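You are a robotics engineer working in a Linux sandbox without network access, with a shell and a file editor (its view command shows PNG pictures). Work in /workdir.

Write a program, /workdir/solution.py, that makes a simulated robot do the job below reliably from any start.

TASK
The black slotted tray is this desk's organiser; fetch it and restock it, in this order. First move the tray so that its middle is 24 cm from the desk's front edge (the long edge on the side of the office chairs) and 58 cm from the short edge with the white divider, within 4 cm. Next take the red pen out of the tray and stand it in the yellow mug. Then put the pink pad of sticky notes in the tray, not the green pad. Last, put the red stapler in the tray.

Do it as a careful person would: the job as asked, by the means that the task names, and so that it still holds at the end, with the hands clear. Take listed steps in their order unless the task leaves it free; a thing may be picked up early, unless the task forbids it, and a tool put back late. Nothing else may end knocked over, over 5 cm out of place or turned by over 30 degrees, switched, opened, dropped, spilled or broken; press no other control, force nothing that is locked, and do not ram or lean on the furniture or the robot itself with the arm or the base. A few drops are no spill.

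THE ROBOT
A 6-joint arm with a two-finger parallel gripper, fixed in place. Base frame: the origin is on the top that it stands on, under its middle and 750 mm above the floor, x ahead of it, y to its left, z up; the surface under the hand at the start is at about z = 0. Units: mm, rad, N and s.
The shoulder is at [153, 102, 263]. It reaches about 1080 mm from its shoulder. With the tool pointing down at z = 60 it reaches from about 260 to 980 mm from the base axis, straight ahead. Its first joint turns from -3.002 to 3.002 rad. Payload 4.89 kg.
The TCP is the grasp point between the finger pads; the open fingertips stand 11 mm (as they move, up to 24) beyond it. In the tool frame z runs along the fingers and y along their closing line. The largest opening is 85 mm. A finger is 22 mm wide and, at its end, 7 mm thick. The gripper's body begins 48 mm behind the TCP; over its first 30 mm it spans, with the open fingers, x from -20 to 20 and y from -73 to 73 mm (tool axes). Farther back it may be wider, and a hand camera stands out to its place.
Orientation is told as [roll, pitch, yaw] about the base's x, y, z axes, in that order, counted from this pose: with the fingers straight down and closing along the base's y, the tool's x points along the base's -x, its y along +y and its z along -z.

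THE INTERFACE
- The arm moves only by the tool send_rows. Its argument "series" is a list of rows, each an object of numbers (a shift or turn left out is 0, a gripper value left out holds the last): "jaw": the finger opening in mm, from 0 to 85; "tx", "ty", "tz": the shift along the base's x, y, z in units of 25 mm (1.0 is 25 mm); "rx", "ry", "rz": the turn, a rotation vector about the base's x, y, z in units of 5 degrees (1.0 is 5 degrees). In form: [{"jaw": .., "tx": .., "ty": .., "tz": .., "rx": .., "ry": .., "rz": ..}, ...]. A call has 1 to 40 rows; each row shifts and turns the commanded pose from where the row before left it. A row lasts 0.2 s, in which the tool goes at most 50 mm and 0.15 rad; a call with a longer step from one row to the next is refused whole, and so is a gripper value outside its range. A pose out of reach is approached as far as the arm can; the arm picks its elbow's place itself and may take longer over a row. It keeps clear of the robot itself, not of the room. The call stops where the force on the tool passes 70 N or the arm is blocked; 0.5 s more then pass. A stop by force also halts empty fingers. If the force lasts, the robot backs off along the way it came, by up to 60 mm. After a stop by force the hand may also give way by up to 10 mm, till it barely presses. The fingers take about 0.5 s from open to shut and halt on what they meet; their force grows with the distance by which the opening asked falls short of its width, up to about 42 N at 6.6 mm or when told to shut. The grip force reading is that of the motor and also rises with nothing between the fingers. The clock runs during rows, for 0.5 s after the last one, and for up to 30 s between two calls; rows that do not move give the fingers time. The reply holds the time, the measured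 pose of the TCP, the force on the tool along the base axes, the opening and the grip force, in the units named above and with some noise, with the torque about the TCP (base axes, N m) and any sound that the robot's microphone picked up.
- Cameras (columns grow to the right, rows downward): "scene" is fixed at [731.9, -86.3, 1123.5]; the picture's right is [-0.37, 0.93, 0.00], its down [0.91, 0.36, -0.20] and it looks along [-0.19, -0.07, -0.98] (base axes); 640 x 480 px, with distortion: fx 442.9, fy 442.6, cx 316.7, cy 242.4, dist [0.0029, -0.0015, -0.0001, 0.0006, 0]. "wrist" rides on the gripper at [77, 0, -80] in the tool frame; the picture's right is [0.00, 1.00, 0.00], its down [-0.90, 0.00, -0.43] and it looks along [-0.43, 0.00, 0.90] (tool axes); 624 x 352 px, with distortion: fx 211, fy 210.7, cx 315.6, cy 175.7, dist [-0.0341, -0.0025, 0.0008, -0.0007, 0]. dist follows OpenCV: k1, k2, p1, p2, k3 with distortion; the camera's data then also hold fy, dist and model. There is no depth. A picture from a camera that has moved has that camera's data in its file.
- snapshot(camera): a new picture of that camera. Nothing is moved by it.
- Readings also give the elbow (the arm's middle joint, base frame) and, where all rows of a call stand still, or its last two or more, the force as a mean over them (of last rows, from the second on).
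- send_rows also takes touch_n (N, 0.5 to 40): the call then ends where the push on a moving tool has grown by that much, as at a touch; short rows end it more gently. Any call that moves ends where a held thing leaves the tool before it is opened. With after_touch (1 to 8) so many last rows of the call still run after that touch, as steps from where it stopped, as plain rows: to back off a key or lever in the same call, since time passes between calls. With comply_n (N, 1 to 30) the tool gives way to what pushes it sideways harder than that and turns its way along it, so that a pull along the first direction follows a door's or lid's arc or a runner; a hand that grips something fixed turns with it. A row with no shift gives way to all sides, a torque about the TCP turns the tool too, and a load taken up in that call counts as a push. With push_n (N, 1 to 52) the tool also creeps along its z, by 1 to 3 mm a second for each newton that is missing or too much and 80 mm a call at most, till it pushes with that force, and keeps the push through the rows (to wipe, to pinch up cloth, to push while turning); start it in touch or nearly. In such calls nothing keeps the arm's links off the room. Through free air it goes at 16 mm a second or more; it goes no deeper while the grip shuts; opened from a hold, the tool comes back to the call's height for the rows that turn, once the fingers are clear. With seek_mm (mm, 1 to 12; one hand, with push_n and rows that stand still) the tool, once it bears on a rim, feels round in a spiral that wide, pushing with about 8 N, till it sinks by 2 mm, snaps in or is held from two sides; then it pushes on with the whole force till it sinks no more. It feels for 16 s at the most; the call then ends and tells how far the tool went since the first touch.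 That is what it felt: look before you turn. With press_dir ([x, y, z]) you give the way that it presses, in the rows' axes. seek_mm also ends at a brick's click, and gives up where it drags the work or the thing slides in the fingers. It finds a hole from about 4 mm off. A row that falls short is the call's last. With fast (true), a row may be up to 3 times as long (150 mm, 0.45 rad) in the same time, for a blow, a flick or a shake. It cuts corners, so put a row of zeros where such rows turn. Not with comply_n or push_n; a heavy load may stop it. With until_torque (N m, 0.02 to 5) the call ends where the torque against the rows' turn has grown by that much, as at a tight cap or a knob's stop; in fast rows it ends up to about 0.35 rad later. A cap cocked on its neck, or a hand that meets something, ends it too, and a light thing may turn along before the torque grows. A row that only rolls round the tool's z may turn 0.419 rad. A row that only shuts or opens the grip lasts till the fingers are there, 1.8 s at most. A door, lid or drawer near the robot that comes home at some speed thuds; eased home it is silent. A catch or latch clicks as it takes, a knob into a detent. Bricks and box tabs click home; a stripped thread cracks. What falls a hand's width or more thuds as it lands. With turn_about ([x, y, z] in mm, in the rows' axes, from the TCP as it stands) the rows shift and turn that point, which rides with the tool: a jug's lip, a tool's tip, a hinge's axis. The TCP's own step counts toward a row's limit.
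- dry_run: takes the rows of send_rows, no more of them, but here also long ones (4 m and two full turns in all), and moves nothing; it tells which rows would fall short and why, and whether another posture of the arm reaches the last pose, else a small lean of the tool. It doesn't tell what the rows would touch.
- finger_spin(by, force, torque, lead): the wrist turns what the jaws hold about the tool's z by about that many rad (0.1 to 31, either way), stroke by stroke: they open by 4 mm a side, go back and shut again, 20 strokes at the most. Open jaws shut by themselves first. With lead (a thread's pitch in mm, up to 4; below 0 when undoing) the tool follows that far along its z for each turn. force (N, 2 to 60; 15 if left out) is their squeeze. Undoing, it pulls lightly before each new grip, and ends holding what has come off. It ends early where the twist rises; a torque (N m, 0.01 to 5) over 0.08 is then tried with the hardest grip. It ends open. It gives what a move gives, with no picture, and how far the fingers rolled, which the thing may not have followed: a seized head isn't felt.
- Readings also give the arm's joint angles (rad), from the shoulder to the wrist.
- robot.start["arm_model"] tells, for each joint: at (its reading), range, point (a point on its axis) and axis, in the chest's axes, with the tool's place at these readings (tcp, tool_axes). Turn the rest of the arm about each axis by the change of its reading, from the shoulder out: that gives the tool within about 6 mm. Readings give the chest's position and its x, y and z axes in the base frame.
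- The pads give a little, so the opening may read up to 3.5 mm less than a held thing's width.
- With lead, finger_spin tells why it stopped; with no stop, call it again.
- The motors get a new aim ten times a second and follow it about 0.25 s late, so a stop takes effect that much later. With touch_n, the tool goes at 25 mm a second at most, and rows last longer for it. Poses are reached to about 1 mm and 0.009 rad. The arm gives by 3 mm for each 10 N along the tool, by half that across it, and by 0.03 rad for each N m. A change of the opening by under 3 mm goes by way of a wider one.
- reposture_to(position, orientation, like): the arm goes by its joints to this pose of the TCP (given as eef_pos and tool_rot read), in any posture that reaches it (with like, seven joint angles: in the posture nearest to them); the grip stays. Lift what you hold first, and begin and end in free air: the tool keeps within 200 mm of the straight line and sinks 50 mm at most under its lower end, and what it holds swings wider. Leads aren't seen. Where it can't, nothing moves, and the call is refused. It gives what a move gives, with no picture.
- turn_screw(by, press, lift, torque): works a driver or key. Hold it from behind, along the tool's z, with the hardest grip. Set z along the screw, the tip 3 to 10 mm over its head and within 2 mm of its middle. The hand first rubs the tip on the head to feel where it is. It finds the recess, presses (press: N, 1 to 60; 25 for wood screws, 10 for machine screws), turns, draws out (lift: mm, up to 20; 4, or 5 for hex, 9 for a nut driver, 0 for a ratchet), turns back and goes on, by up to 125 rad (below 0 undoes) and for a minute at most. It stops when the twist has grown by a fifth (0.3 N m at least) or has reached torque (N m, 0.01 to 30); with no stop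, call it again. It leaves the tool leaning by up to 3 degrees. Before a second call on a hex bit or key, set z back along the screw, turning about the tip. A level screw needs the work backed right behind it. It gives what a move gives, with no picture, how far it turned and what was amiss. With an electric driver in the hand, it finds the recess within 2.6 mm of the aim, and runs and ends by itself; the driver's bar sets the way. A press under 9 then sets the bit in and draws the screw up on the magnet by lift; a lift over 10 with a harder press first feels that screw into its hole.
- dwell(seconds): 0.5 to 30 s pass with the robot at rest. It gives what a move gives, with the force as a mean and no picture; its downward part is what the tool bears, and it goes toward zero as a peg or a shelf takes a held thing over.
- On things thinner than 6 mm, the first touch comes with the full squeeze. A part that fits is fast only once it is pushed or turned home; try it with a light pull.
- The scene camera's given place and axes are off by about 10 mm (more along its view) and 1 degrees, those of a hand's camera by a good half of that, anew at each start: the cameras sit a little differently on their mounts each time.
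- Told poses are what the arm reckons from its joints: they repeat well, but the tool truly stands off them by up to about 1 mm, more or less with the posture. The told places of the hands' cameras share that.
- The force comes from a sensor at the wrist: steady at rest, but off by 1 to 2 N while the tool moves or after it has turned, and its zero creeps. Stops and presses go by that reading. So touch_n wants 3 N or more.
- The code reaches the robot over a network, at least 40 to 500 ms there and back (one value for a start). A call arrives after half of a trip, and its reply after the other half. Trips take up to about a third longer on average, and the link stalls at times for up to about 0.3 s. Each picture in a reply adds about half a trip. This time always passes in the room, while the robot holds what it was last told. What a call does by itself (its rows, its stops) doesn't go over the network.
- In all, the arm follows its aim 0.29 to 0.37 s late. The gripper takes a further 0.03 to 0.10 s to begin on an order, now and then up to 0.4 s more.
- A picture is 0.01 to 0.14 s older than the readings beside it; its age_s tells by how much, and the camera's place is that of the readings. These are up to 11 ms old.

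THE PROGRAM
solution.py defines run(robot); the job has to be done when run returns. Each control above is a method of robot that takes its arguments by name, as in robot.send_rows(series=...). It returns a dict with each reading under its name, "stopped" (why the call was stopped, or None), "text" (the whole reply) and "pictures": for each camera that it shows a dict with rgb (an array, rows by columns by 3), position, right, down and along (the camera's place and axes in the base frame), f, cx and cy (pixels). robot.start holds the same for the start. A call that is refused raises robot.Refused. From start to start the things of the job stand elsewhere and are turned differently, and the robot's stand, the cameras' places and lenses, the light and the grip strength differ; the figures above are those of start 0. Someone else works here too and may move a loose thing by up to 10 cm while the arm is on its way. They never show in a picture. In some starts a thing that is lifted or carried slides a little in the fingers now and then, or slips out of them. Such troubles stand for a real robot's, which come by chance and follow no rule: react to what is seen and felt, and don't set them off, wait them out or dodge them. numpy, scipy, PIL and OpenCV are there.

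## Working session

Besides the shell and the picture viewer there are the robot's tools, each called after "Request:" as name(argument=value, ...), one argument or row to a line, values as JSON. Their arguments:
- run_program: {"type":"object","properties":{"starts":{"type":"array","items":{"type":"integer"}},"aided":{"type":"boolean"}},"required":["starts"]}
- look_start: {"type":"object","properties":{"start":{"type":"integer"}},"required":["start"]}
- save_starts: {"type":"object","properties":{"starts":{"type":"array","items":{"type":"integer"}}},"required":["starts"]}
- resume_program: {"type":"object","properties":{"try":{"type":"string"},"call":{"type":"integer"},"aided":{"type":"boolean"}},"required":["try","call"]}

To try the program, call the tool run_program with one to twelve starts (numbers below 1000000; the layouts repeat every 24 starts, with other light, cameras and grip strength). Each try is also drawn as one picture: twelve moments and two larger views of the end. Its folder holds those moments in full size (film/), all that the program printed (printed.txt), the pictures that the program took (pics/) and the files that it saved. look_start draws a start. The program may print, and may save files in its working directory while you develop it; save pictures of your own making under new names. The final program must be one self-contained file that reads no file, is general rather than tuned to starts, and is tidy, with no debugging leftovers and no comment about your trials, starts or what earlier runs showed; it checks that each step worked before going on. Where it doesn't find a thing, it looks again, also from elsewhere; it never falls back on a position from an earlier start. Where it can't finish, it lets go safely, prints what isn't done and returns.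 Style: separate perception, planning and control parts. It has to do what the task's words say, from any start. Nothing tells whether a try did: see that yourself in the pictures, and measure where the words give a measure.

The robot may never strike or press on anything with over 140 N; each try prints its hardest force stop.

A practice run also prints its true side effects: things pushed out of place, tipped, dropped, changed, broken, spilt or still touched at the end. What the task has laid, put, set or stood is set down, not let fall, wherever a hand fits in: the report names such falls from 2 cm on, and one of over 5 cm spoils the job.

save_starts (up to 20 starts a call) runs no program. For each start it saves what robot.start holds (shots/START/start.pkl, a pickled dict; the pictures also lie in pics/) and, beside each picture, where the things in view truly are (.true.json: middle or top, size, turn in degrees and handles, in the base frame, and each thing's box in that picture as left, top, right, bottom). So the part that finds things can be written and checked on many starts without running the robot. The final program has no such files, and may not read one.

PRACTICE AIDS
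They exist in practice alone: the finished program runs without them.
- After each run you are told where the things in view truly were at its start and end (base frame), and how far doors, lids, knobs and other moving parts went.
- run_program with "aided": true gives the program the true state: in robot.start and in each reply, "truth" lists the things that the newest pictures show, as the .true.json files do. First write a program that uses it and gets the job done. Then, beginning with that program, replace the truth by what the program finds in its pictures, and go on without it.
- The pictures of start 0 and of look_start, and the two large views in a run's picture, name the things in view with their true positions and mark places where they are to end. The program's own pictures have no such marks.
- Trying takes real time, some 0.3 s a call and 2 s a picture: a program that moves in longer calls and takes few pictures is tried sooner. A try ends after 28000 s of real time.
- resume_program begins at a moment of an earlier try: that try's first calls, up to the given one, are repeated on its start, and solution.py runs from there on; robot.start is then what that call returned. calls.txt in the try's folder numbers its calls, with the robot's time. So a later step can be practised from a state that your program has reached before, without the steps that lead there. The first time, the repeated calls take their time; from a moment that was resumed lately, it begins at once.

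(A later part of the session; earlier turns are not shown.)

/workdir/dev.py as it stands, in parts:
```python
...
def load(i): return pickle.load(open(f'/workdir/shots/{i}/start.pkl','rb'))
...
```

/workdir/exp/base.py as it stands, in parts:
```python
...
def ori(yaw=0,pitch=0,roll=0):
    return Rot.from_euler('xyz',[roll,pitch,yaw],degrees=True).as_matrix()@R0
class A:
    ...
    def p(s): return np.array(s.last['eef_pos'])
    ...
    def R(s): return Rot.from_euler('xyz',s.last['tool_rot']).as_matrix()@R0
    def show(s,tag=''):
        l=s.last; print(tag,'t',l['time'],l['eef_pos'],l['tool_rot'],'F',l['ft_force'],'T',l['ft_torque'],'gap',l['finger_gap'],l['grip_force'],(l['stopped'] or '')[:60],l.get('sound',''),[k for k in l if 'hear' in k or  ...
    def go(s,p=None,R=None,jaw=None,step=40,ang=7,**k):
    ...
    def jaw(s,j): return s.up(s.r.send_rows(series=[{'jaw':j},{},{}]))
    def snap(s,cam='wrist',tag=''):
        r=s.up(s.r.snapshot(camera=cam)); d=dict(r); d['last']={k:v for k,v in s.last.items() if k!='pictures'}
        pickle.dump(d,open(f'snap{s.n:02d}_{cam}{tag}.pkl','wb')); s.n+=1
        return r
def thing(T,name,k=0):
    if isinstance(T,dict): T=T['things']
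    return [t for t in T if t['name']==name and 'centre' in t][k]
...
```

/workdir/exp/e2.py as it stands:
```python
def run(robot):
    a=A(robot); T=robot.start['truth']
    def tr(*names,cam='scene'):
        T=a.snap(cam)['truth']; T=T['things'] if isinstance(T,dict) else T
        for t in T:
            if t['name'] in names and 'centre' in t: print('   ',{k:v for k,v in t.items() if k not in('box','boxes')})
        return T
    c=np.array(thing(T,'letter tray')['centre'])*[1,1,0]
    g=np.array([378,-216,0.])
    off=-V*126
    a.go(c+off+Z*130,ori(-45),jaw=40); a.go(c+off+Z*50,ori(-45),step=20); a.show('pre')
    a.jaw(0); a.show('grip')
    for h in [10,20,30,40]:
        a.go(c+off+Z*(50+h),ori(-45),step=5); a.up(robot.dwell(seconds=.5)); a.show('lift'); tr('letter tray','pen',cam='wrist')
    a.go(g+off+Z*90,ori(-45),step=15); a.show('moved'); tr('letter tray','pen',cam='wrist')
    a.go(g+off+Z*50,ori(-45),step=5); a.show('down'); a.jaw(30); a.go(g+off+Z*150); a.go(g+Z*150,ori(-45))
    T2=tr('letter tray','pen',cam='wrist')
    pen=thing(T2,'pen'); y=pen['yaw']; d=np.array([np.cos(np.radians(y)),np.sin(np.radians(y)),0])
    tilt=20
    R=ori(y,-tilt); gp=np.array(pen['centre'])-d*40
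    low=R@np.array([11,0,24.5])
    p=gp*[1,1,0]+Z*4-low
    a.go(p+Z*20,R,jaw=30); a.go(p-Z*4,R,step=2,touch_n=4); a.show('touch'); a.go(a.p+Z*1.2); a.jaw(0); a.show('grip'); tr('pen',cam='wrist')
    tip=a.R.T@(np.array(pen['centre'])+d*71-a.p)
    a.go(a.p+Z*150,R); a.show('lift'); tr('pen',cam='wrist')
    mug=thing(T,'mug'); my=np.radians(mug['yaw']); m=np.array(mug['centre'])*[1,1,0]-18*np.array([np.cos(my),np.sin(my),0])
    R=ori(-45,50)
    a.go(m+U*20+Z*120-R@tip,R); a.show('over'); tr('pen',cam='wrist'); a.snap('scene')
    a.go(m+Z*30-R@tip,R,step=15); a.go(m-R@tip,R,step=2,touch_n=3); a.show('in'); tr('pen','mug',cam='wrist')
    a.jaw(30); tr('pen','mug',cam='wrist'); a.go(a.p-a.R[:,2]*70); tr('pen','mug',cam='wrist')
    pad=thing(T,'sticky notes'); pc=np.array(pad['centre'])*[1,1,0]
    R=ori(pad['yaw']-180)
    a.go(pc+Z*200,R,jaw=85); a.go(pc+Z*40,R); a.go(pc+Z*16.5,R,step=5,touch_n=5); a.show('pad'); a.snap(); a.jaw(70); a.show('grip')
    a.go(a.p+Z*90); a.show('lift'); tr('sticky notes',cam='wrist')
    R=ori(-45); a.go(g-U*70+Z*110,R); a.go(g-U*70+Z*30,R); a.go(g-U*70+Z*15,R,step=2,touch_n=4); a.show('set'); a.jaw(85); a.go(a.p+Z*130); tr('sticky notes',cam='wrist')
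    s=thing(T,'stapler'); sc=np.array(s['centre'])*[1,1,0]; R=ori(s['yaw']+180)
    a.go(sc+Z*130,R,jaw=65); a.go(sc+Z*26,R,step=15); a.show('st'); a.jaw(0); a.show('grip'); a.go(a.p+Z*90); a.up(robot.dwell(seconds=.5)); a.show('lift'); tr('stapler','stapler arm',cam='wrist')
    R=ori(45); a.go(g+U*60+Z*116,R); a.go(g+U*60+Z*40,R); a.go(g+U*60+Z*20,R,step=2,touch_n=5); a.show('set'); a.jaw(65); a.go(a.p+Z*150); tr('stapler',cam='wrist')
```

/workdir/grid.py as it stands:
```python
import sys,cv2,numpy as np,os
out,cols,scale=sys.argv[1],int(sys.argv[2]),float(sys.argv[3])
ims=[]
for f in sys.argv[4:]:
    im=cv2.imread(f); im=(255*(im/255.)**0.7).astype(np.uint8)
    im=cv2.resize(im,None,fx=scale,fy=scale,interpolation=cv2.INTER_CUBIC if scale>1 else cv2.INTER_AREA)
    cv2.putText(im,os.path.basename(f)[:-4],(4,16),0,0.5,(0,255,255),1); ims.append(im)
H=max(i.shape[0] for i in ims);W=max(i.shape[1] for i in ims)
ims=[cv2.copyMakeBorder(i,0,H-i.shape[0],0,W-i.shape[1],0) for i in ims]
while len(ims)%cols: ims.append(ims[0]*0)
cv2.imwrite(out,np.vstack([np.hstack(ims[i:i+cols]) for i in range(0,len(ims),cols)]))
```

Request:
run_program(
  starts=[0],
  aided=true,
)

```text
start 0: the program ran to its end; ended at 93 s after 64 calls; force stops 0; side effects: pink notes was dropped, not set down; sticky notes was let fall 9 cm into its place; picture: runs/005_start0/film.png
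truly, at the start (base frame, mm): letter tray middle [759.0, -174.0, 33.0], turned 45.0 degrees; spare desk top [548.0, -258.0, 0.0], turned -45.0 degrees; pen middle [759.0, -174.0, 9.0], turned -45.0 degrees; mug middle [520.0, 109.0, 48.0], turned -52.0 degrees; sticky notes middle [611.0, -417.0, 5.0], turned 175.0 degrees; letter tray top [759.0, -174.0, 4.0], turned 45.0 degrees; stapler middle [719.0, -594.0, 16.0], turned -145.0 degrees; sticky notes middle [540.0, -493.0, 5.0], turned -45.0 degrees
truly, at the end (base frame, mm): letter tray middle [377.0, -215.0, 33.0], turned 45.0 degrees; spare desk top [548.0, -258.0, 0.0], turned -45.0 degrees; pen middle [374.0, -215.0, 15.0], turned -41.0 degrees; mug middle [520.0, 109.0, 48.0], turned -52.0 degrees; sticky notes middle [610.0, -419.0, 5.0], turned 174.0 degrees; letter tray top [377.0, -215.0, 4.0], turned 45.0 degrees; stapler middle [424.0, -259.0, 25.0], turned -135.0 degrees; stapler arm middle [429.0, -265.0, 49.0], turned to -0.0 degrees (shut 0.0, open 9.0); sticky notes middle [540.0, -493.0, 5.0], turned -45.0 degrees
truly, parts that move: stapler arm turns from 0 (shut) to 9 (open) degrees: -0 at the start, -0 to -0 on the way, -0 at the end; cable flap turns from 0 (shut) to 88 (open) degrees: 37 at the start, 37 to 37 on the way, 37 at the end
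'tilt': 0, 'foot_top_z': [0.0, 95.0], 'handles': [[553.0, 67.0, 56.0]]}
    {'name': 'pen', 'centre': [377.0, -215.0, 9.0], 'size': [142.0, 12.0, 10.0], 'yaw': -45.0, 'tilt': 0, 'foot_top_z': [4.0, 14.0]}
    {'name': 'mug', 'centre': [520.0, 109.0, 48.0], 'size': [116.0, 78.0, 95.0], 'yaw': -52.0, 'tilt': 0, 'foot_top_z': [0.0, 95.0], 'handles': [[553.0, 67.0, 56.0]]}
pad t 60.8 [610.3, -417.0, 16.7] [-0.004, -0.002, -0.087] F [-0.5, 0.0, 0.3] T [0.01, -0.08, -0.01] gap 85.2 0.1   []
grip t 62.6 [610.3, -417.0, 16.9] [-0.004, -0.002, -0.087] F [-0.7, 0.7, 0.7] T [-0.09, -0.07, -0.02] gap 76.0 24.5   []
lift t 64.0 [609.8, -417.1, 107.2] [-0.004, -0.002, -0.087] F [-0.1, -0.1, -1.5] T [0.04, -0.02, -0.03] gap 69.1 0.0   []
    {'name': 'sticky notes', 'centre': [610.0, -419.0, 5.0], 'size': [76.0, 76.0, 10.0], 'yaw': 174.0, 'tilt': 0, 'foot_top_z': [0.0, 10.0]}
    {'name': 'sticky notes', 'centre': [540.0, -493.0, 5.0], 'size': [76.0, 76.0, 10.0], 'yaw': -45.0, 'tilt': 0, 'foot_top_z': [0.0, 10.0]}
set t 70.2 [329.1, -166.4, 20.4] [0.0, 0.002, -0.785] F [0.0, 0.2, 0.9] T [-0.05, 0.02, -0.01] gap 70.1 0.6 stopped in row 7: the force on the tool changed by as much a  []
    {'name': 'sticky notes', 'centre': [610.0, -419.0, 5.0], 'size': [76.0, 76.0, 10.0], 'yaw': 174.0, 'tilt': 0, 'foot_top_z': [0.0, 10.0]}
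    {'name': 'sticky notes', 'centre': [540.0, -493.0, 5.0], 'size': [76.0, 76.0, 10.0], 'yaw': -45.0, 'tilt': 0, 'foot_top_z': [0.0, 10.0]}
st t 79.8 [718.8, -594.4, 26.4] [0.002, -0.003, 0.609] F [-1.3, -1.1, -0.4] T [0.14, -0.18, -0.05] gap 65.1 0.1   []
grip t 81.3 [718.6, -594.2, 26.8] [0.004, -0.003, 0.609] F [-1.5, 0.0, 1.0] T [0.13, -0.04, -0.06] gap 37.5 42.0   []
lift t 83.9 [719.2, -594.3, 116.3] [0.002, -0.003, 0.609] F [-1.2, -1.2, -3.3] T [0.17, -0.17, -0.07] gap 37.5 42.1   []
    {'name': 'stapler', 'centre': [719.0, -594.0, 106.0], 'size': [150.0, 38.0, 32.0], 'yaw': -145.0, 'tilt': 0, 'foot_top_z': [89.0, 122.0]}
    {'name': 'stapler arm', 'centre': [718.0, -595.0, 131.0], 'handles': [[752.0, -571.0, 146.0]], 'moves': 'turns', 'axis': [-0.57, 0.82, 0.0], 'pivot': [671.0, -627.0, 114.0], 'now': -0.0, 'shut_open': [0.0, 9.0]}
set t 89.8 [420.3, -259.3, 39.8] [-0.002, 0.002, 0.782] F [0.4, 0.0, -1.9] T [0.01, 0.01, -0.01] gap 37.5 42.1 stopped in row 3: the force on the tool changed by as much a  []
    {'name': 'stapler', 'centre': [424.0, -259.0, 25.0], 'size': [150.0, 38.0, 32.0], 'yaw': -135.0, 'tilt': 18, 'foot_top_z': [4.0, 46.0]}
```

```bash
cd /workdir/runs/005_start0; sed "s/'size': [^]]*], //; s/'handles.*//" printed.txt | cut -c1-200 | head -34; cd /workdir;  python3 grid.py tmp/a.png 4 0.7 $(ls runs/005_start0/pics/*wrist.png | tail -13|head -12)
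```

```text
pre t 4.0 [670.2, -263.3, 50.2] [-0.003, -0.005, -0.79] F [0.2, 0.1, 0.0] T [-0.02, 0.01, 0.01] gap 40.0 0.1   []
grip t 5.5 [670.3, -262.9, 50.7] [0.025, -0.005, -0.789] F [0.1, 0.9, 2.5] T [0.61, -0.76, 0.1] gap 3.1 37.5   []
lift t 7.9 [670.0, -263.3, 59.7] [-0.009, -0.004, -0.785] F [-0.1, 1.0, 0.8] T [0.19, -0.5, 0.02] gap 3.1 37.3   []
    {'name': 'letter tray', 'centre': [758.0, -175.0, 37.0], 'yaw': 45.0, 'tilt': 2, 'foot_top_z': [0.0, 75.0]}
    {'name': 'pen', 'centre': [757.0, -176.0, 14.0], 'yaw': -45.0, 'tilt': 2, 'foot_top_z': [9.0, 19.0]}
lift t 10.7 [669.7, -263.2, 68.4] [-0.021, 0.0, -0.786] F [-0.1, 0.7, -2.3] T [-0.34, -0.03, 0.07] gap 2.8 37.7   []
    {'name': 'letter tray', 'centre': [757.0, -175.0, 42.0], 'yaw': 45.0, 'tilt': 4, 'foot_top_z': [0.0, 84.0]}
    {'name': 'pen', 'centre': [756.0, -177.0, 18.0], 'yaw': -45.0, 'tilt': 4, 'foot_top_z': [13.0, 24.0]}
lift t 13.5 [670.1, -263.2, 80.5] [0.003, 0.007, -0.785] F [0.0, 0.7, -3.4] T [-0.44, 0.24, 0.01] gap 2.8 37.5   []
    {'name': 'letter tray', 'centre': [758.0, -175.0, 56.0], 'yaw': 45.0, 'tilt': 3, 'foot_top_z': [16.0, 97.0]}
    {'name': 'pen', 'centre': [757.0, -176.0, 33.0], 'yaw': -45.0, 'tilt': 3, 'foot_top_z': [27.0, 39.0]}
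lift t 16.1 [669.8, -262.4, 90.4] [-0.002, 0.002, -0.785] F [0.6, 0.3, -3.3] T [-0.37, 0.33, 0.0] gap 2.8 36.9   []
    {'name': 'letter tray', 'centre': [757.0, -174.0, 66.0], 'yaw': 45.0, 'tilt': 3, 'foot_top_z': [25.0, 106.0]}
    {'name': 'pen', 'centre': [756.0, -175.0, 42.0], 'yaw': -45.0, 'tilt': 3, 'foot_top_z': [37.0, 48.0]}
moved t 22.5 [289.7, -304.8, 90.8] [0.005, -0.007, -0.784] F [1.2, 0.3, -2.9] T [-0.35, 0.47, 0.0] gap 2.8 37.6   []
    {'name': 'letter tray', 'centre': [378.0, -217.0, 64.0], 'yaw': 45.0, 'tilt': 3, 'foot_top_z': [23.0, 104.0]}
    {'name': 'pen', 'centre': [377.0, -218.0, 40.0], 'yaw': -45.0, 'tilt': 3, 'foot_top_z': [34.0, 46.0]}
down t 25.3 [288.9, -304.6, 53.3] [0.031, 0.005, -0.782] F [-0.7, 1.8, 5.4] T [0.06, -0.76, 0.07] gap 3.1 37.0   []
    {'name': 'letter tray', 'centre': [377.0, -215.0, 33.0], 'yaw': 45.0, 'tilt': 0, 'foot_top_z': [0.0, 65.0]}
    {'name': 'pen', 'centre': [377.0, -215.0, 9.0], 'yaw': -45.0, 'tilt': 0, 'foot_top_z': [4.0, 14.0]}
touch t 37.1 [354.0, -192.2, 64.2] [0.005, -0.293, -0.789] F [0.4, 0.1, 0.2] T [-0.01, 0.06, -0.02] gap 30.1 0.1   []
grip t 39.7 [354.0, -192.2, 65.2] [0.005, -0.293, -0.789] F [0.0, 0.2, -0.4] T [-0.06, -0.01, -0.02] gap 0.0 33.7   []
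    {'name': 'pen', 'centre': [377.0, -215.0, 9.0], 'yaw': -45.0, 'tilt': 0, 'foot_top_z': [4.0, 14.0]}
lift t 40.9 [354.0, -192.2, 65.2] [0.005, -0.293, -0.789] F [0.1, 0.3, -0.3] T [-0.06, 0.02, -0.03] gap 0.0 34.0   []
    {'name': 'pen', 'centre': [377.0, -215.0, 9.0], 'yaw': -45.0, 'tilt': 0, 'foot_top_z': [4.0, 14.0]}
over t 44.0 [531.1, 100.7, 237.6] [-0.005, 0.857, -0.789] F [2.3, -1.4, 0.2] T [0.16, 0.28, 0.08] gap 0.0 33.8   []
    {'name': 'pen', 'centre': [377.0, -215.0, 9.0], 'yaw': -45.0, 'tilt': 0, 'foot_top_z': [4.0, 14.0]}
in t 50.4 [516.4, 114.9, 116.7] [-0.002, 0.876, -0.787] F [-0.1, 0.0, -0.3] T [0.0, 0.02, 0.0] gap 0.0 33.8   []
    {'name': 'pen', 'centre': [377.0, -215.0, 9.0], 'yaw': -45.0, 'tilt': 0, 'foot_top_z': [4.0, 14.0]}
    {'name': 'mug', 'centre': [520.0, 109.0, 48.0], 'yaw': -52.0, 'tilt': 0, 'foot_top_z': [0.0, 95.0], 
    {'name': 'pen', 'centre': [377.0, -215.0, 9.0], 'yaw': -45.0, 'tilt': 0, 'foot_top_z': [4.0, 14.0]}
    {'name': 'mug', 'centre': [520.0, 109.0, 48.0], 'yaw': -52.0, 'tilt': 0, 'foot_top_z': [0.0, 95.0], 
    {'name': 'pen', 'centre': [377.0, -215.0, 9.0], 'yaw': -45.0, 'tilt': 0, 'foot_top_z': [4.0, 14.0]}
    {'name': 'mug', 'centre': [520.0, 109.0, 48.0], 'yaw': -52.0, 'tilt': 0, 'foot_top_z': [0.0, 95.0], 
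```

View /workdir/tmp/a.png

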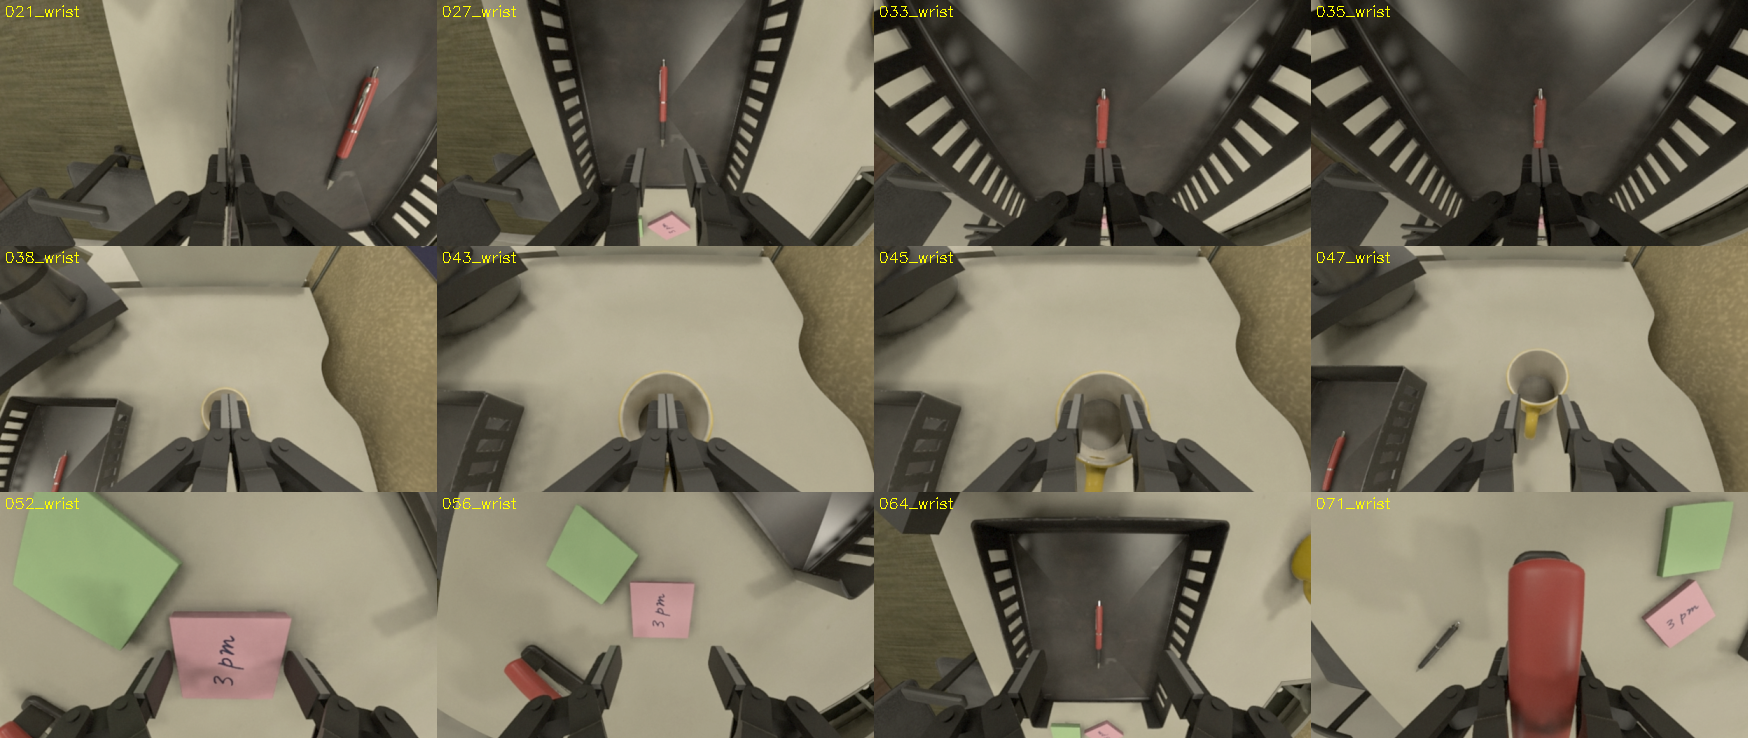

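```bash
cd /workdir; python3 - <<'E'
s=open('exp/e2.py').read()
s=s.replace("tilt=20","tilt=0").replace("ori(-45,50)","ori(-45,68)").replace("m+U*20+Z*120","m+U*10+Z*120").replace("m+Z*30-R@tip","m+U*8+Z*30-R@tip").replace("a.go(m-R@tip","a.go(m+U*8-R@tip")
s=s.replace("a.jaw(70)","a.jaw(0)").replace("for h in [10,20,30,40]","for h in [30]").replace("d*40","d*44")
s=s.replace("a=A(robot); T=robot.start['truth']","a=A(robot); a.go([560,-270,380]); T=a.snap('wrist')['truth']")
i=s.index("a.go(c+off+Z*130"); j=s.index("a.jaw(30); a.go(g+off")
s=s[:i]+s[i:j].replace("ori(-45)","ori(-45,0,2.8)")+s[j:]
s=s.replace("a.go(a.p+Z*90); a.show('lift'); tr('sticky","r=a.go(a.p+Z*90,step=10); print(r['text'][-300:]); a.show('lift'); tr('sticky")
open('exp/e3.py','w').write(s)
E
cat exp/base.py exp/e3.py > solution.py
```

```text
(no output)
```

Request:
run_program(
  starts=[0,24],
  aided=true,
)

```text
start 0: the program ran to its end; ended at 90 s after 57 calls; force stops 0; side effects: none; picture: runs/006_start0/film.png
truly, at the start (base frame, mm): letter tray middle [759.0, -174.0, 33.0], turned 45.0 degrees; spare desk top [548.0, -258.0, 0.0], turned -45.0 degrees; pen middle [759.0, -174.0, 9.0], turned -45.0 degrees; mug middle [520.0, 109.0, 48.0], turned -52.0 degrees; sticky notes middle [611.0, -417.0, 5.0], turned 175.0 degrees; letter tray top [759.0, -174.0, 4.0], turned 45.0 degrees; stapler middle [719.0, -594.0, 16.0], turned -145.0 degrees; sticky notes middle [540.0, -493.0, 5.0], turned -45.0 degrees
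truly, at the end (base frame, mm): letter tray middle [377.0, -217.0, 33.0], turned 45.0 degrees; spare desk top [548.0, -258.0, 0.0], turned -45.0 degrees; pen middle [503.0, 130.0, 65.0], turned -48.0 degrees; mug middle [519.0, 110.0, 48.0], turned -52.0 degrees; sticky notes middle [677.0, -414.0, 5.0], turned 175.0 degrees; letter tray top [377.0, -217.0, 4.0], turned 45.0 degrees; stapler middle [420.0, -259.0, 20.0], turned -135.0 degrees; stapler arm middle [419.0, -260.0, 45.0], turned to -0.0 degrees (shut 0.0, open 9.0); sticky notes middle [540.0, -493.0, 5.0], turned -45.0 degrees
truly, parts that move: stapler arm turns from 0 (shut) to 9 (open) degrees: -0 at the start, -0 to -0 on the way, -0 at the end; cable flap turns from 0 (shut) to 88 (open) degrees: 37 at the start, 37 to 37 on the way, 37 at the end
2.0, 'tilt': 0, 'foot_top_z': [0.0, 95.0], 'handles': [[552.0, 68.0, 56.0]]}
pad t 54.0 [611.2, -416.9, 16.5] [-0.002, 0.0, -0.087] F [-0.7, 0.7, 0.3] T [-0.11, -0.09, -0.02] gap 85.2 0.0   []
grip t 56.6 [611.7, -416.1, 24.4] [-0.004, -0.002, -0.087] F [-2.2, 5.0, 17.3] T [0.05, 0.09, -0.01] gap 0.0 33.0   []
05, -0.06, 0.02]
finger_gap: 0.0
grip_force: 33.0
joint angles: [-0.843, 0.686, 0.0, 1.557, 2.248, 1.573, -0.756]
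elbow: [243.9, -196.0, 592.0]
joints allow a turn about the tool's z of: [3.665, -2.269]
chest position: [0.0, 0.3, 263.0]
chest axes: [[1.0, 0.0, 0.0], [0.0, 1.0, 0.0], [0.0, 0.0, 1.0]]
lift t 59.2 [610.5, -416.8, 106.4] [-0.005, -0.004, -0.087] F [-0.6, 0.3, -0.3] T [-0.05, -0.06, 0.02] gap 0.0 33.0   []
    {'name': 'sticky notes', 'centre': [677.0, -414.0, 5.0], 'size': [76.0, 76.0, 10.0], 'yaw': 175.0, 'tilt': 0, 'foot_top_z': [0.0, 10.0]}
    {'name': 'sticky notes', 'centre': [540.0, -493.0, 5.0], 'size': [76.0, 76.0, 10.0], 'yaw': -45.0, 'tilt': 0, 'foot_top_z': [0.0, 10.0]}
set t 64.8 [328.1, -166.7, 27.9] [0.001, 0.005, -0.786] F [0.5, -0.2, 1.1] T [-0.02, 0.02, 0.02] gap 0.0 31.6 stopped in row 4: the force on the tool changed by as much a  []
    {'name': 'sticky notes', 'centre': [677.0, -414.0, 5.0], 'size': [76.0, 76.0, 10.0], 'yaw': 175.0, 'tilt': 0, 'foot_top_z': [0.0, 10.0]}
    {'name': 'sticky notes', 'centre': [540.0, -493.0, 5.0], 'size': [76.0, 76.0, 10.0], 'yaw': -45.0, 'tilt': 0, 'foot_top_z': [0.0, 10.0]}
st t 75.2 [719.2, -593.2, 26.7] [-0.002, -0.002, 0.614] F [-0.9, -0.3, -0.5] T [0.04, -0.09, -0.05] gap 65.1 0.1   []
grip t 76.8 [719.2, -593.7, 27.2] [-0.003, -0.002, 0.615] F [0.4, 0.2, 1.2] T [-0.15, 0.18, 0.01] gap 37.5 42.2   []
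lift t 79.3 [719.0, -593.6, 116.5] [-0.002, -0.002, 0.615] F [-1.0, 0.0, -3.5] T [0.01, -0.15, -0.05] gap 37.5 41.6   []
    {'name': 'stapler', 'centre': [718.0, -594.0, 105.0], 'size': [150.0, 38.0, 32.0], 'yaw': -145.0, 'tilt': 0, 'foot_top_z': [89.0, 121.0]}
    {'name': 'stapler arm', 'centre': [717.0, -595.0, 130.0], 'handles': [[751.0, -571.0, 145.0]], 'moves': 'turns', 'axis': [-0.57, 0.82, 0.0], 'pivot': [670.0, -627.0, 113.0], 'now': -0.0, 'shut_open': [0.0, 9.0]}
set t 86.3 [420.3, -258.4, 31.2] [0.0, -0.001, 0.787] F [0.2, 0.4, -2.5] T [-0.02, 0.01, 0.01] gap 37.5 42.3 stopped in row 8: the force on the tool changed by as much a  []
    {'name': 'stapler', 'centre': [420.0, -259.0, 20.0], 'size': [150.0, 38.0, 32.0], 'yaw': -135.0, 'tilt': 0, 'foot_top_z': [4.0, 36.0]}

start 24: the program ran to its end; ended at 88 s after 57 calls; force stops 0; side effects: none; picture: runs/006_start24/film.png
truly, at the start (base frame, mm): letter tray middle [759.0, -175.0, 33.0], turned 45.0 degrees; spare desk top [548.0, -258.0, 0.0], turned -45.0 degrees; pen middle [759.0, -175.0, 9.0], turned -45.0 degrees; mug middle [520.0, 109.0, 48.0], turned -52.0 degrees; sticky notes middle [611.0, -417.0, 5.0], turned 175.0 degrees; letter tray top [759.0, -175.0, 4.0], turned 45.0 degrees; stapler middle [718.0, -594.0, 16.0], turned -145.0 degrees
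truly, at the end (base frame, mm): letter tray middle [376.0, -216.0, 33.0], turned 45.0 degrees; spare desk top [548.0, -258.0, 0.0], turned -45.0 degrees; pen middle [503.0, 132.0, 65.0], turned -50.0 degrees; mug middle [518.0, 110.0, 48.0], turned -54.0 degrees; sticky notes middle [329.0, -168.0, 9.0], turned 135.0 degrees; letter tray top [376.0, -216.0, 4.0], turned 45.0 degrees; stapler middle [421.0, -259.0, 20.0], turned -135.0 degrees; stapler arm middle [420.0, -260.0, 45.0], turned to -0.0 degrees (shut 0.0, open 9.0); sticky notes middle [540.0, -493.0, 5.0], turned -45.0 degrees
truly, parts that move: stapler arm turns from 0 (shut) to 9 (open) degrees: -0 at the start, -0 to -0 on the way, -0 at the end; cable flap turns from 0 (shut) to 88 (open) degrees: 37 at the start, 37 to 37 on the way, 37 at the end
 'yaw': -54.0, 'tilt': 0, 'foot_top_z': [0.0, 95.0], 'handles': [[550.0, 67.0, 56.0]]}
pad t 53.8 [611.4, -416.7, 17.0] [0.0, 0.0, -0.086] F [0.1, 0.5, -0.5] T [-0.05, -0.02, -0.02] gap 84.7 0.1   []
grip t 55.6 [611.4, -416.7, 17.3] [-0.002, 0.0, -0.086] F [0.1, 0.4, -0.2] T [-0.03, 0.0, -0.01] gap 75.9 30.1   []
 0.02, -0.01]
finger_gap: 75.9
grip_force: 29.9
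joint angles: [-0.843, 0.688, 0.0, 1.552, 2.241, 1.573, -0.756]
elbow: [245.0, -197.1, 592.0]
joints allow a turn about the tool's z of: [3.665, -2.269]
chest position: [-0.1, -0.0, 263.0]
chest axes: [[1.0, 0.0, 0.0], [0.0, 1.0, 0.0], [0.0, 0.0, 1.0]]
lift t 58.1 [610.7, -416.9, 106.8] [-0.002, 0.0, -0.086] F [0.3, 0.2, -1.3] T [-0.01, 0.02, -0.01] gap 75.9 29.9   []
    {'name': 'sticky notes', 'centre': [611.0, -417.0, 95.0], 'size': [76.0, 76.0, 10.0], 'yaw': 175.0, 'tilt': 0, 'foot_top_z': [90.0, 100.0]}
    {'name': 'sticky notes', 'centre': [540.0, -493.0, 5.0], 'size': [76.0, 76.0, 10.0], 'yaw': -45.0, 'tilt': 0, 'foot_top_z': [0.0, 10.0]}
set t 64.4 [328.8, -167.5, 21.1] [-0.002, 0.0, -0.784] F [0.3, 0.0, -0.2] T [0.0, 0.02, 0.0] gap 75.9 30.0 stopped in row 7: the force on the tool changed by as much a  []
    {'name': 'sticky notes', 'centre': [329.0, -168.0, 9.0], 'size': [76.0, 76.0, 10.0], 'yaw': 135.0, 'tilt': 0, 'foot_top_z': [4.0, 14.0]}
    {'name': 'sticky notes', 'centre': [540.0, -493.0, 5.0], 'size': [76.0, 76.0, 10.0], 'yaw': -45.0, 'tilt': 0, 'foot_top_z': [0.0, 10.0]}
st t 73.6 [718.3, -594.2, 26.2] [-0.002, -0.004, 0.607] F [0.7, 0.1, 1.7] T [0.06, 0.08, 0.05] gap 65.1 0.0   []
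grip t 75.4 [717.9, -593.9, 26.1] [-0.002, -0.004, 0.607] F [0.0, -0.2, 1.0] T [0.13, -0.05, 0.06] gap 37.4 29.9   []
lift t 77.8 [718.0, -593.7, 115.6] [-0.002, -0.004, 0.607] F [1.2, 0.3, -0.7] T [0.04, 0.13, 0.05] gap 37.4 30.0   []
    {'name': 'stapler', 'centre': [718.0, -593.0, 106.0], 'size': [150.0, 38.0, 32.0], 'yaw': -145.0, 'tilt': 0, 'foot_top_z': [89.0, 122.0]}
    {'name': 'stapler arm', 'centre': [717.0, -594.0, 131.0], 'handles': [[751.0, -571.0, 146.0]], 'moves': 'turns', 'axis': [-0.57, 0.82, 0.0], 'pivot': [670.0, -627.0, 114.0], 'now': -0.0, 'shut_open': [0.0, 9.0]}
set t 84.5 [420.9, -259.0, 30.3] [-0.004, -0.001, 0.783] F [-0.4, 0.4, -2.2] T [-0.01, -0.08, -0.02] gap 37.4 30.5 stopped in row 7: the force on the tool changed by as much a  []
    {'name': 'stapler', 'centre': [421.0, -259.0, 20.0], 'size': [150.0, 38.0, 32.0], 'yaw': -135.0, 'tilt': 0, 'foot_top_z': [4.0, 36.0]}
```

```bash
cd /workdir/runs/006*; sed "s/'size': [^]]*], //; s/'handles.*//" printed.txt | grep -v "'mug'" | cut -c1-200 | head -30; cd /workdir;  python3 grid.py tmp/a.png 3 0.8 $(ls runs/006*/pics/*wrist.png | tail -n +7|head -9)
```

```text
bash: cd: too many arguments
sed: can't read printed.txt: No such file or directory
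```

View /workdir/tmp/a.png

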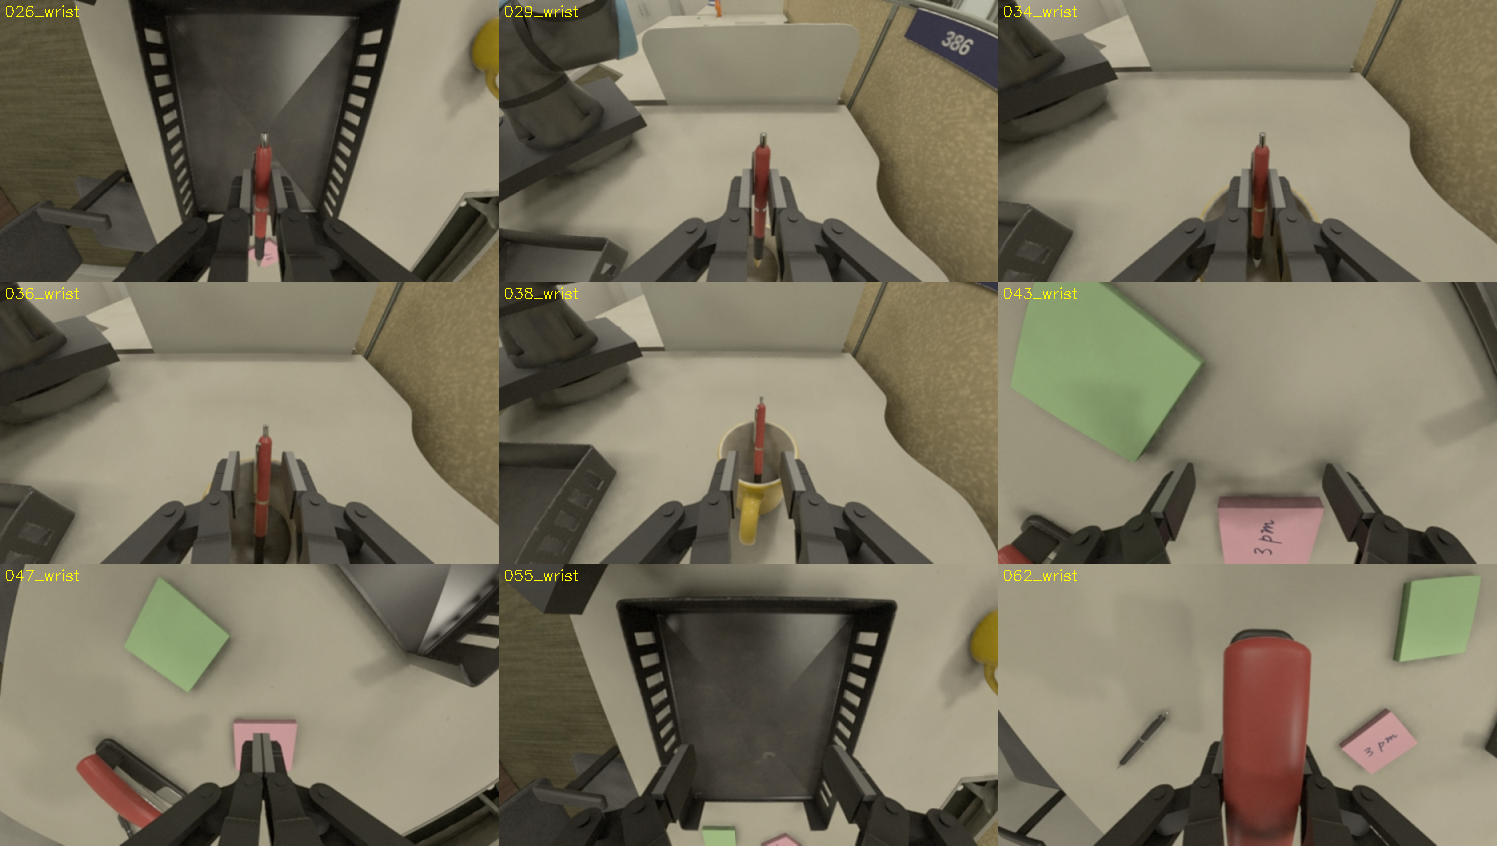

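```bash
cd /workdir/runs/006_start24; sed "s/'size': [^]]*], //; s/'handles.*//" printed.txt | cut -c1-170 | head -27; grep -i -h "sound\|thud\|micro" ../00*/printed.txt | head; cd /workdir; python3 - <<'E'
import pickle,glob,numpy as np
from scipy.spatial.transform import Rotation as Rot
for f in sorted(glob.glob('runs/004_start0/snap*wrist.pkl'))[:6]:
    d=pickle.load(open(f,'rb')); p=d['pictures']['wrist']; l=d['last']
    R=Rot.from_euler('xyz',l['tool_rot']).as_matrix()@np.diag([-1,1,-1])
    print((R.T@(p['position']-l['eef_pos'])).round(1),(R.T@p['along']).round(4),(R.T@p['right']).round(4),p['age_s'])
for i in range(6):
    l=pickle.load(open(f'shots/{i}/start.pkl','rb')); p=l['pictures']['wrist']
    R=Rot.from_euler('xyz',l['tool_rot']).as_matrix()@np.diag([-1,1,-1])
    print((R.T@(p['position']-l['eef_pos'])).round(1),(R.T@p['along']).round(4),(R.T@p['right']).round(4),p['f'],p['dist'])
E
```

```text
pre t 7.4 [669.1, -264.2, 50.3] [0.049, -0.002, -0.785] F [-0.6, -0.4, -0.5] T [0.03, -0.09, 0.0] gap 39.9 0.1   []
grip t 8.9 [670.3, -264.6, 50.5] [0.051, -0.004, -0.785] F [-0.4, -0.3, -0.1] T [-0.08, -0.14, -0.06] gap 2.8 25.6   []
lift t 12.0 [669.5, -264.3, 79.2] [0.045, 0.003, -0.783] F [0.0, -0.5, -4.2] T [-0.25, 0.27, -0.03] gap 3.1 25.8   []
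    {'name': 'letter tray', 'centre': [757.0, -175.0, 60.0], 'yaw': 45.0, 'tilt': 1, 'foot_top_z': [25.0, 95.0]}
    {'name': 'pen', 'centre': [757.0, -175.0, 36.0], 'yaw': -45.0, 'tilt': 1, 'foot_top_z': [31.0, 41.0]}
moved t 18.2 [289.6, -304.9, 90.4] [0.049, -0.004, -0.791] F [0.2, 0.0, -4.0] T [-0.32, 0.3, -0.05] gap 3.1 25.5   []
    {'name': 'letter tray', 'centre': [378.0, -216.0, 71.0], 'yaw': 45.0, 'tilt': 1, 'foot_top_z': [37.0, 105.0]}
    {'name': 'pen', 'centre': [378.0, -216.0, 47.0], 'yaw': -45.0, 'tilt': 1, 'foot_top_z': [42.0, 53.0]}
down t 21.1 [288.3, -305.3, 50.6] [0.056, 0.0, -0.782] F [0.2, 0.2, -0.6] T [-0.54, -0.12, 0.02] gap 2.8 25.9   []
    {'name': 'letter tray', 'centre': [376.0, -216.0, 33.0], 'yaw': 45.0, 'tilt': 0, 'foot_top_z': [0.0, 65.0]}
    {'name': 'pen', 'centre': [376.0, -215.0, 9.0], 'yaw': -45.0, 'tilt': 0, 'foot_top_z': [4.0, 14.0]}
touch t 30.3 [352.3, -191.5, 27.5] [0.0, 0.003, -0.783] F [0.0, 0.1, 0.6] T [0.0, -0.01, -0.03] gap 30.1 0.0 stopped in row 12: the force on the tool changed by as much  
grip t 32.8 [352.5, -191.5, 28.7] [0.0, 0.005, -0.783] F [0.3, 0.0, 1.1] T [0.01, 0.04, -0.02] gap 11.9 29.9   []
    {'name': 'pen', 'centre': [376.0, -216.0, 9.0], 'yaw': -45.0, 'tilt': 0, 'foot_top_z': [4.0, 14.0]}
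lift t 34.6 [352.5, -191.0, 178.7] [0.0, -0.002, -0.784] F [0.0, 0.3, -0.6] T [-0.04, -0.02, -0.03] gap 11.9 30.0   []
    {'name': 'pen', 'centre': [376.0, -215.0, 159.0], 'yaw': -45.0, 'tilt': 1, 'foot_top_z': [154.0, 165.0]}
over t 37.6 [500.9, 130.7, 223.9] [-0.007, 1.183, -0.791] F [-0.9, -0.2, 0.4] T [-0.01, -0.07, -0.11] gap 11.9 29.9   []
    {'name': 'pen', 'centre': [497.0, 134.0, 185.0], 'yaw': -46.0, 'tilt': 68, 'foot_top_z': [117.0, 253.0]}
in t 43.4 [500.2, 132.9, 111.7] [-0.007, 1.187, -0.792] F [-0.4, 0.1, 1.1] T [0.0, 0.01, -0.02] gap 11.9 30.4 stopped in row 13: the force on the tool changed by as much 
    {'name': 'pen', 'centre': [496.0, 136.0, 73.0], 'yaw': -46.0, 'tilt': 68, 'foot_top_z': [5.0, 140.0]}
    {'name': 'mug', 'centre': [520.0, 109.0, 48.0], 'yaw': -52.0, 'tilt': 0, 'foot_top_z': [0.0, 95.0], 
    {'name': 'pen', 'centre': [503.0, 132.0, 65.0], 'yaw': -50.0, 'tilt': 55, 'foot_top_z': [4.0, 126.0]}
    {'name': 'mug', 'centre': [518.0, 110.0, 48.0], 'yaw': -54.0, 'tilt': 0, 'foot_top_z': [0.0, 95.0], 
    {'name': 'pen', 'centre': [503.0, 132.0, 65.0], 'yaw': -50.0, 'tilt': 55, 'foot_top_z': [4.0, 126.0]}
    {'name': 'mug', 'centre': [518.0, 110.0, 48.0], 'yaw': -54.0, 'tilt': 0, 'foot_top_z': [0.0, 95.0], 
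pad t 53.8 [611.4, -416.7, 17.0] [0.0, 0.0, -0.086] F [0.1, 0.5, -0.5] T [-0.05, -0.02, -0.02] gap 84.7 0.1   []
grip t 55.6 [611.4, -416.7, 17.3] [-0.002, 0.0, -0.086] F [0.1, 0.4, -0.2] T [-0.03, 0.0, -0.01] gap 75.9 30.1   []
[ 77.3   0.2 -80.1] [-0.4314  0.0013  0.9021] [ 2.3e-03  1.0e+00 -4.0e-04] 0.024
[ 76.3   0.7 -80.2] [-4.275e-01 -9.000e-04  9.040e-01] [5.0e-04 1.0e+00 1.2e-03] 0.016
[ 77.1   0.3 -80.6] [-0.4307  0.001   0.9026] [2.8e-03 1.0e+00 2.0e-04] 0.022
[ 77.1   0.3 -80.7] [-0.4293 -0.0011  0.9032] [0.0018 1.0001 0.002 ] 0.029
[ 76.4  -0.  -80.3] [-4.296e-01 -1.000e-04  9.030e-01] [1.2e-03 1.0e+00 6.0e-04] 0.03
[ 76.9   0.4 -80.2] [-4.315e-01 -9.000e-04  9.022e-01] [9.0e-04 1.0e+00 1.3e-03] 0.022
[ 76.7   0.4 -79.8] [-4.303e-01 -4.000e-04  9.026e-01] [0.0025 1.     0.0017] 211.0 [-0.0341 -0.0025  0.0008 -0.0007  0.    ]
[ 77.1  -0.1 -80. ] [-0.4307 -0.0015  0.9024] [-1.7e-03  1.0e+00  8.0e-04] 211.0 [-0.0341 -0.0025  0.0008 -0.0007  0.    ]
[ 76.9   0.4 -80.4] [-4.300e-01 -2.000e-04  9.028e-01] [1.e-04 1.e+00 2.e-04] 211.0 [-0.0341 -0.0025  0.0008 -0.0007  0.    ]
[ 77.1   0.1 -80.1] [-0.4298 -0.0013  0.9029] [5.0e-04 1.0e+00 1.5e-03] 211.0 [-0.0341 -0.0025  0.0008 -0.0007  0.    ]
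[ 77.1   0.3 -80.2] [-0.4314 -0.0018  0.9021] [-0.0011  1.      0.0015] 211.0 [-0.0341 -0.0025  0.0008 -0.0007  0.    ]
[ 77.1   0.6 -80.2] [-0.4305 -0.0011  0.9026] [-5.e-04  1.e+00  9.e-04] 211.0 [-0.0341 -0.0025  0.0008 -0.0007  0.    ]
```

```bash
cd /workdir; cat > exp/e4.py <<'E'
def run(robot):
    a=A(robot); T=robot.start['truth']; T=T['things'] if isinstance(T,dict) else T
    o=np.array([t for t in T if t['name']=='spare desk'][0]['top'])
    def cam(pos,yaw,pitch=25.5,tag=''):
        R=ori(yaw,pitch); a.go(pos-R@np.array([77,0,-80]),R); return a.snap('wrist',tag)
    a.go([500,-200,380])
    cam(o-U*330+V*200+Z*480,35,tag='_s1')
    T=cam(o+U*150+Z*450,-45,tag='_s2')['truth']; T=T['things'] if isinstance(T,dict) else T
    S=robot.start['truth']; T=T+(S['things'] if isinstance(S,dict) else S)
    f=lambda n:np.array(thing(T,n)['centre'])*[1,1,0]
    d=lambda y:np.array([np.cos(np.radians(y)),np.sin(np.radians(y)),0])
    c=o+U*120-V*150
    cam(c-d(-135)*60+Z*260,-135,0,'_c1')
    cam(c-d(-45)*100+Z*220,-45,0,'_c2')
    cam(c-d(45)*110+Z*260,45,0,'_c3')
    cam(f('letter tray')+Z*380,45,15,'_tray')
    a.go(f('mug')+U*60+Z*180,ori(-45)); a.snap('wrist','_mug'); a.snap('scene')
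    y=(thing(T,'sticky notes')['yaw']+90)%90-90
    a.go(f('sticky notes')+Z*180,ori(y)); a.go(f('sticky notes')+Z*100,ori(y)); a.snap('wrist','_pad')
    s=f('stapler'); r=s-[60,0,0]; s=s-r*max(0,1-880/np.linalg.norm(r)); y=(thing(T,'stapler')['yaw']+135)%180-135
    a.go(s+Z*130,ori(y)); a.snap('wrist','_st')
E
cat exp/base.py exp/e4.py > solution.py
```

```text
(no output)
```

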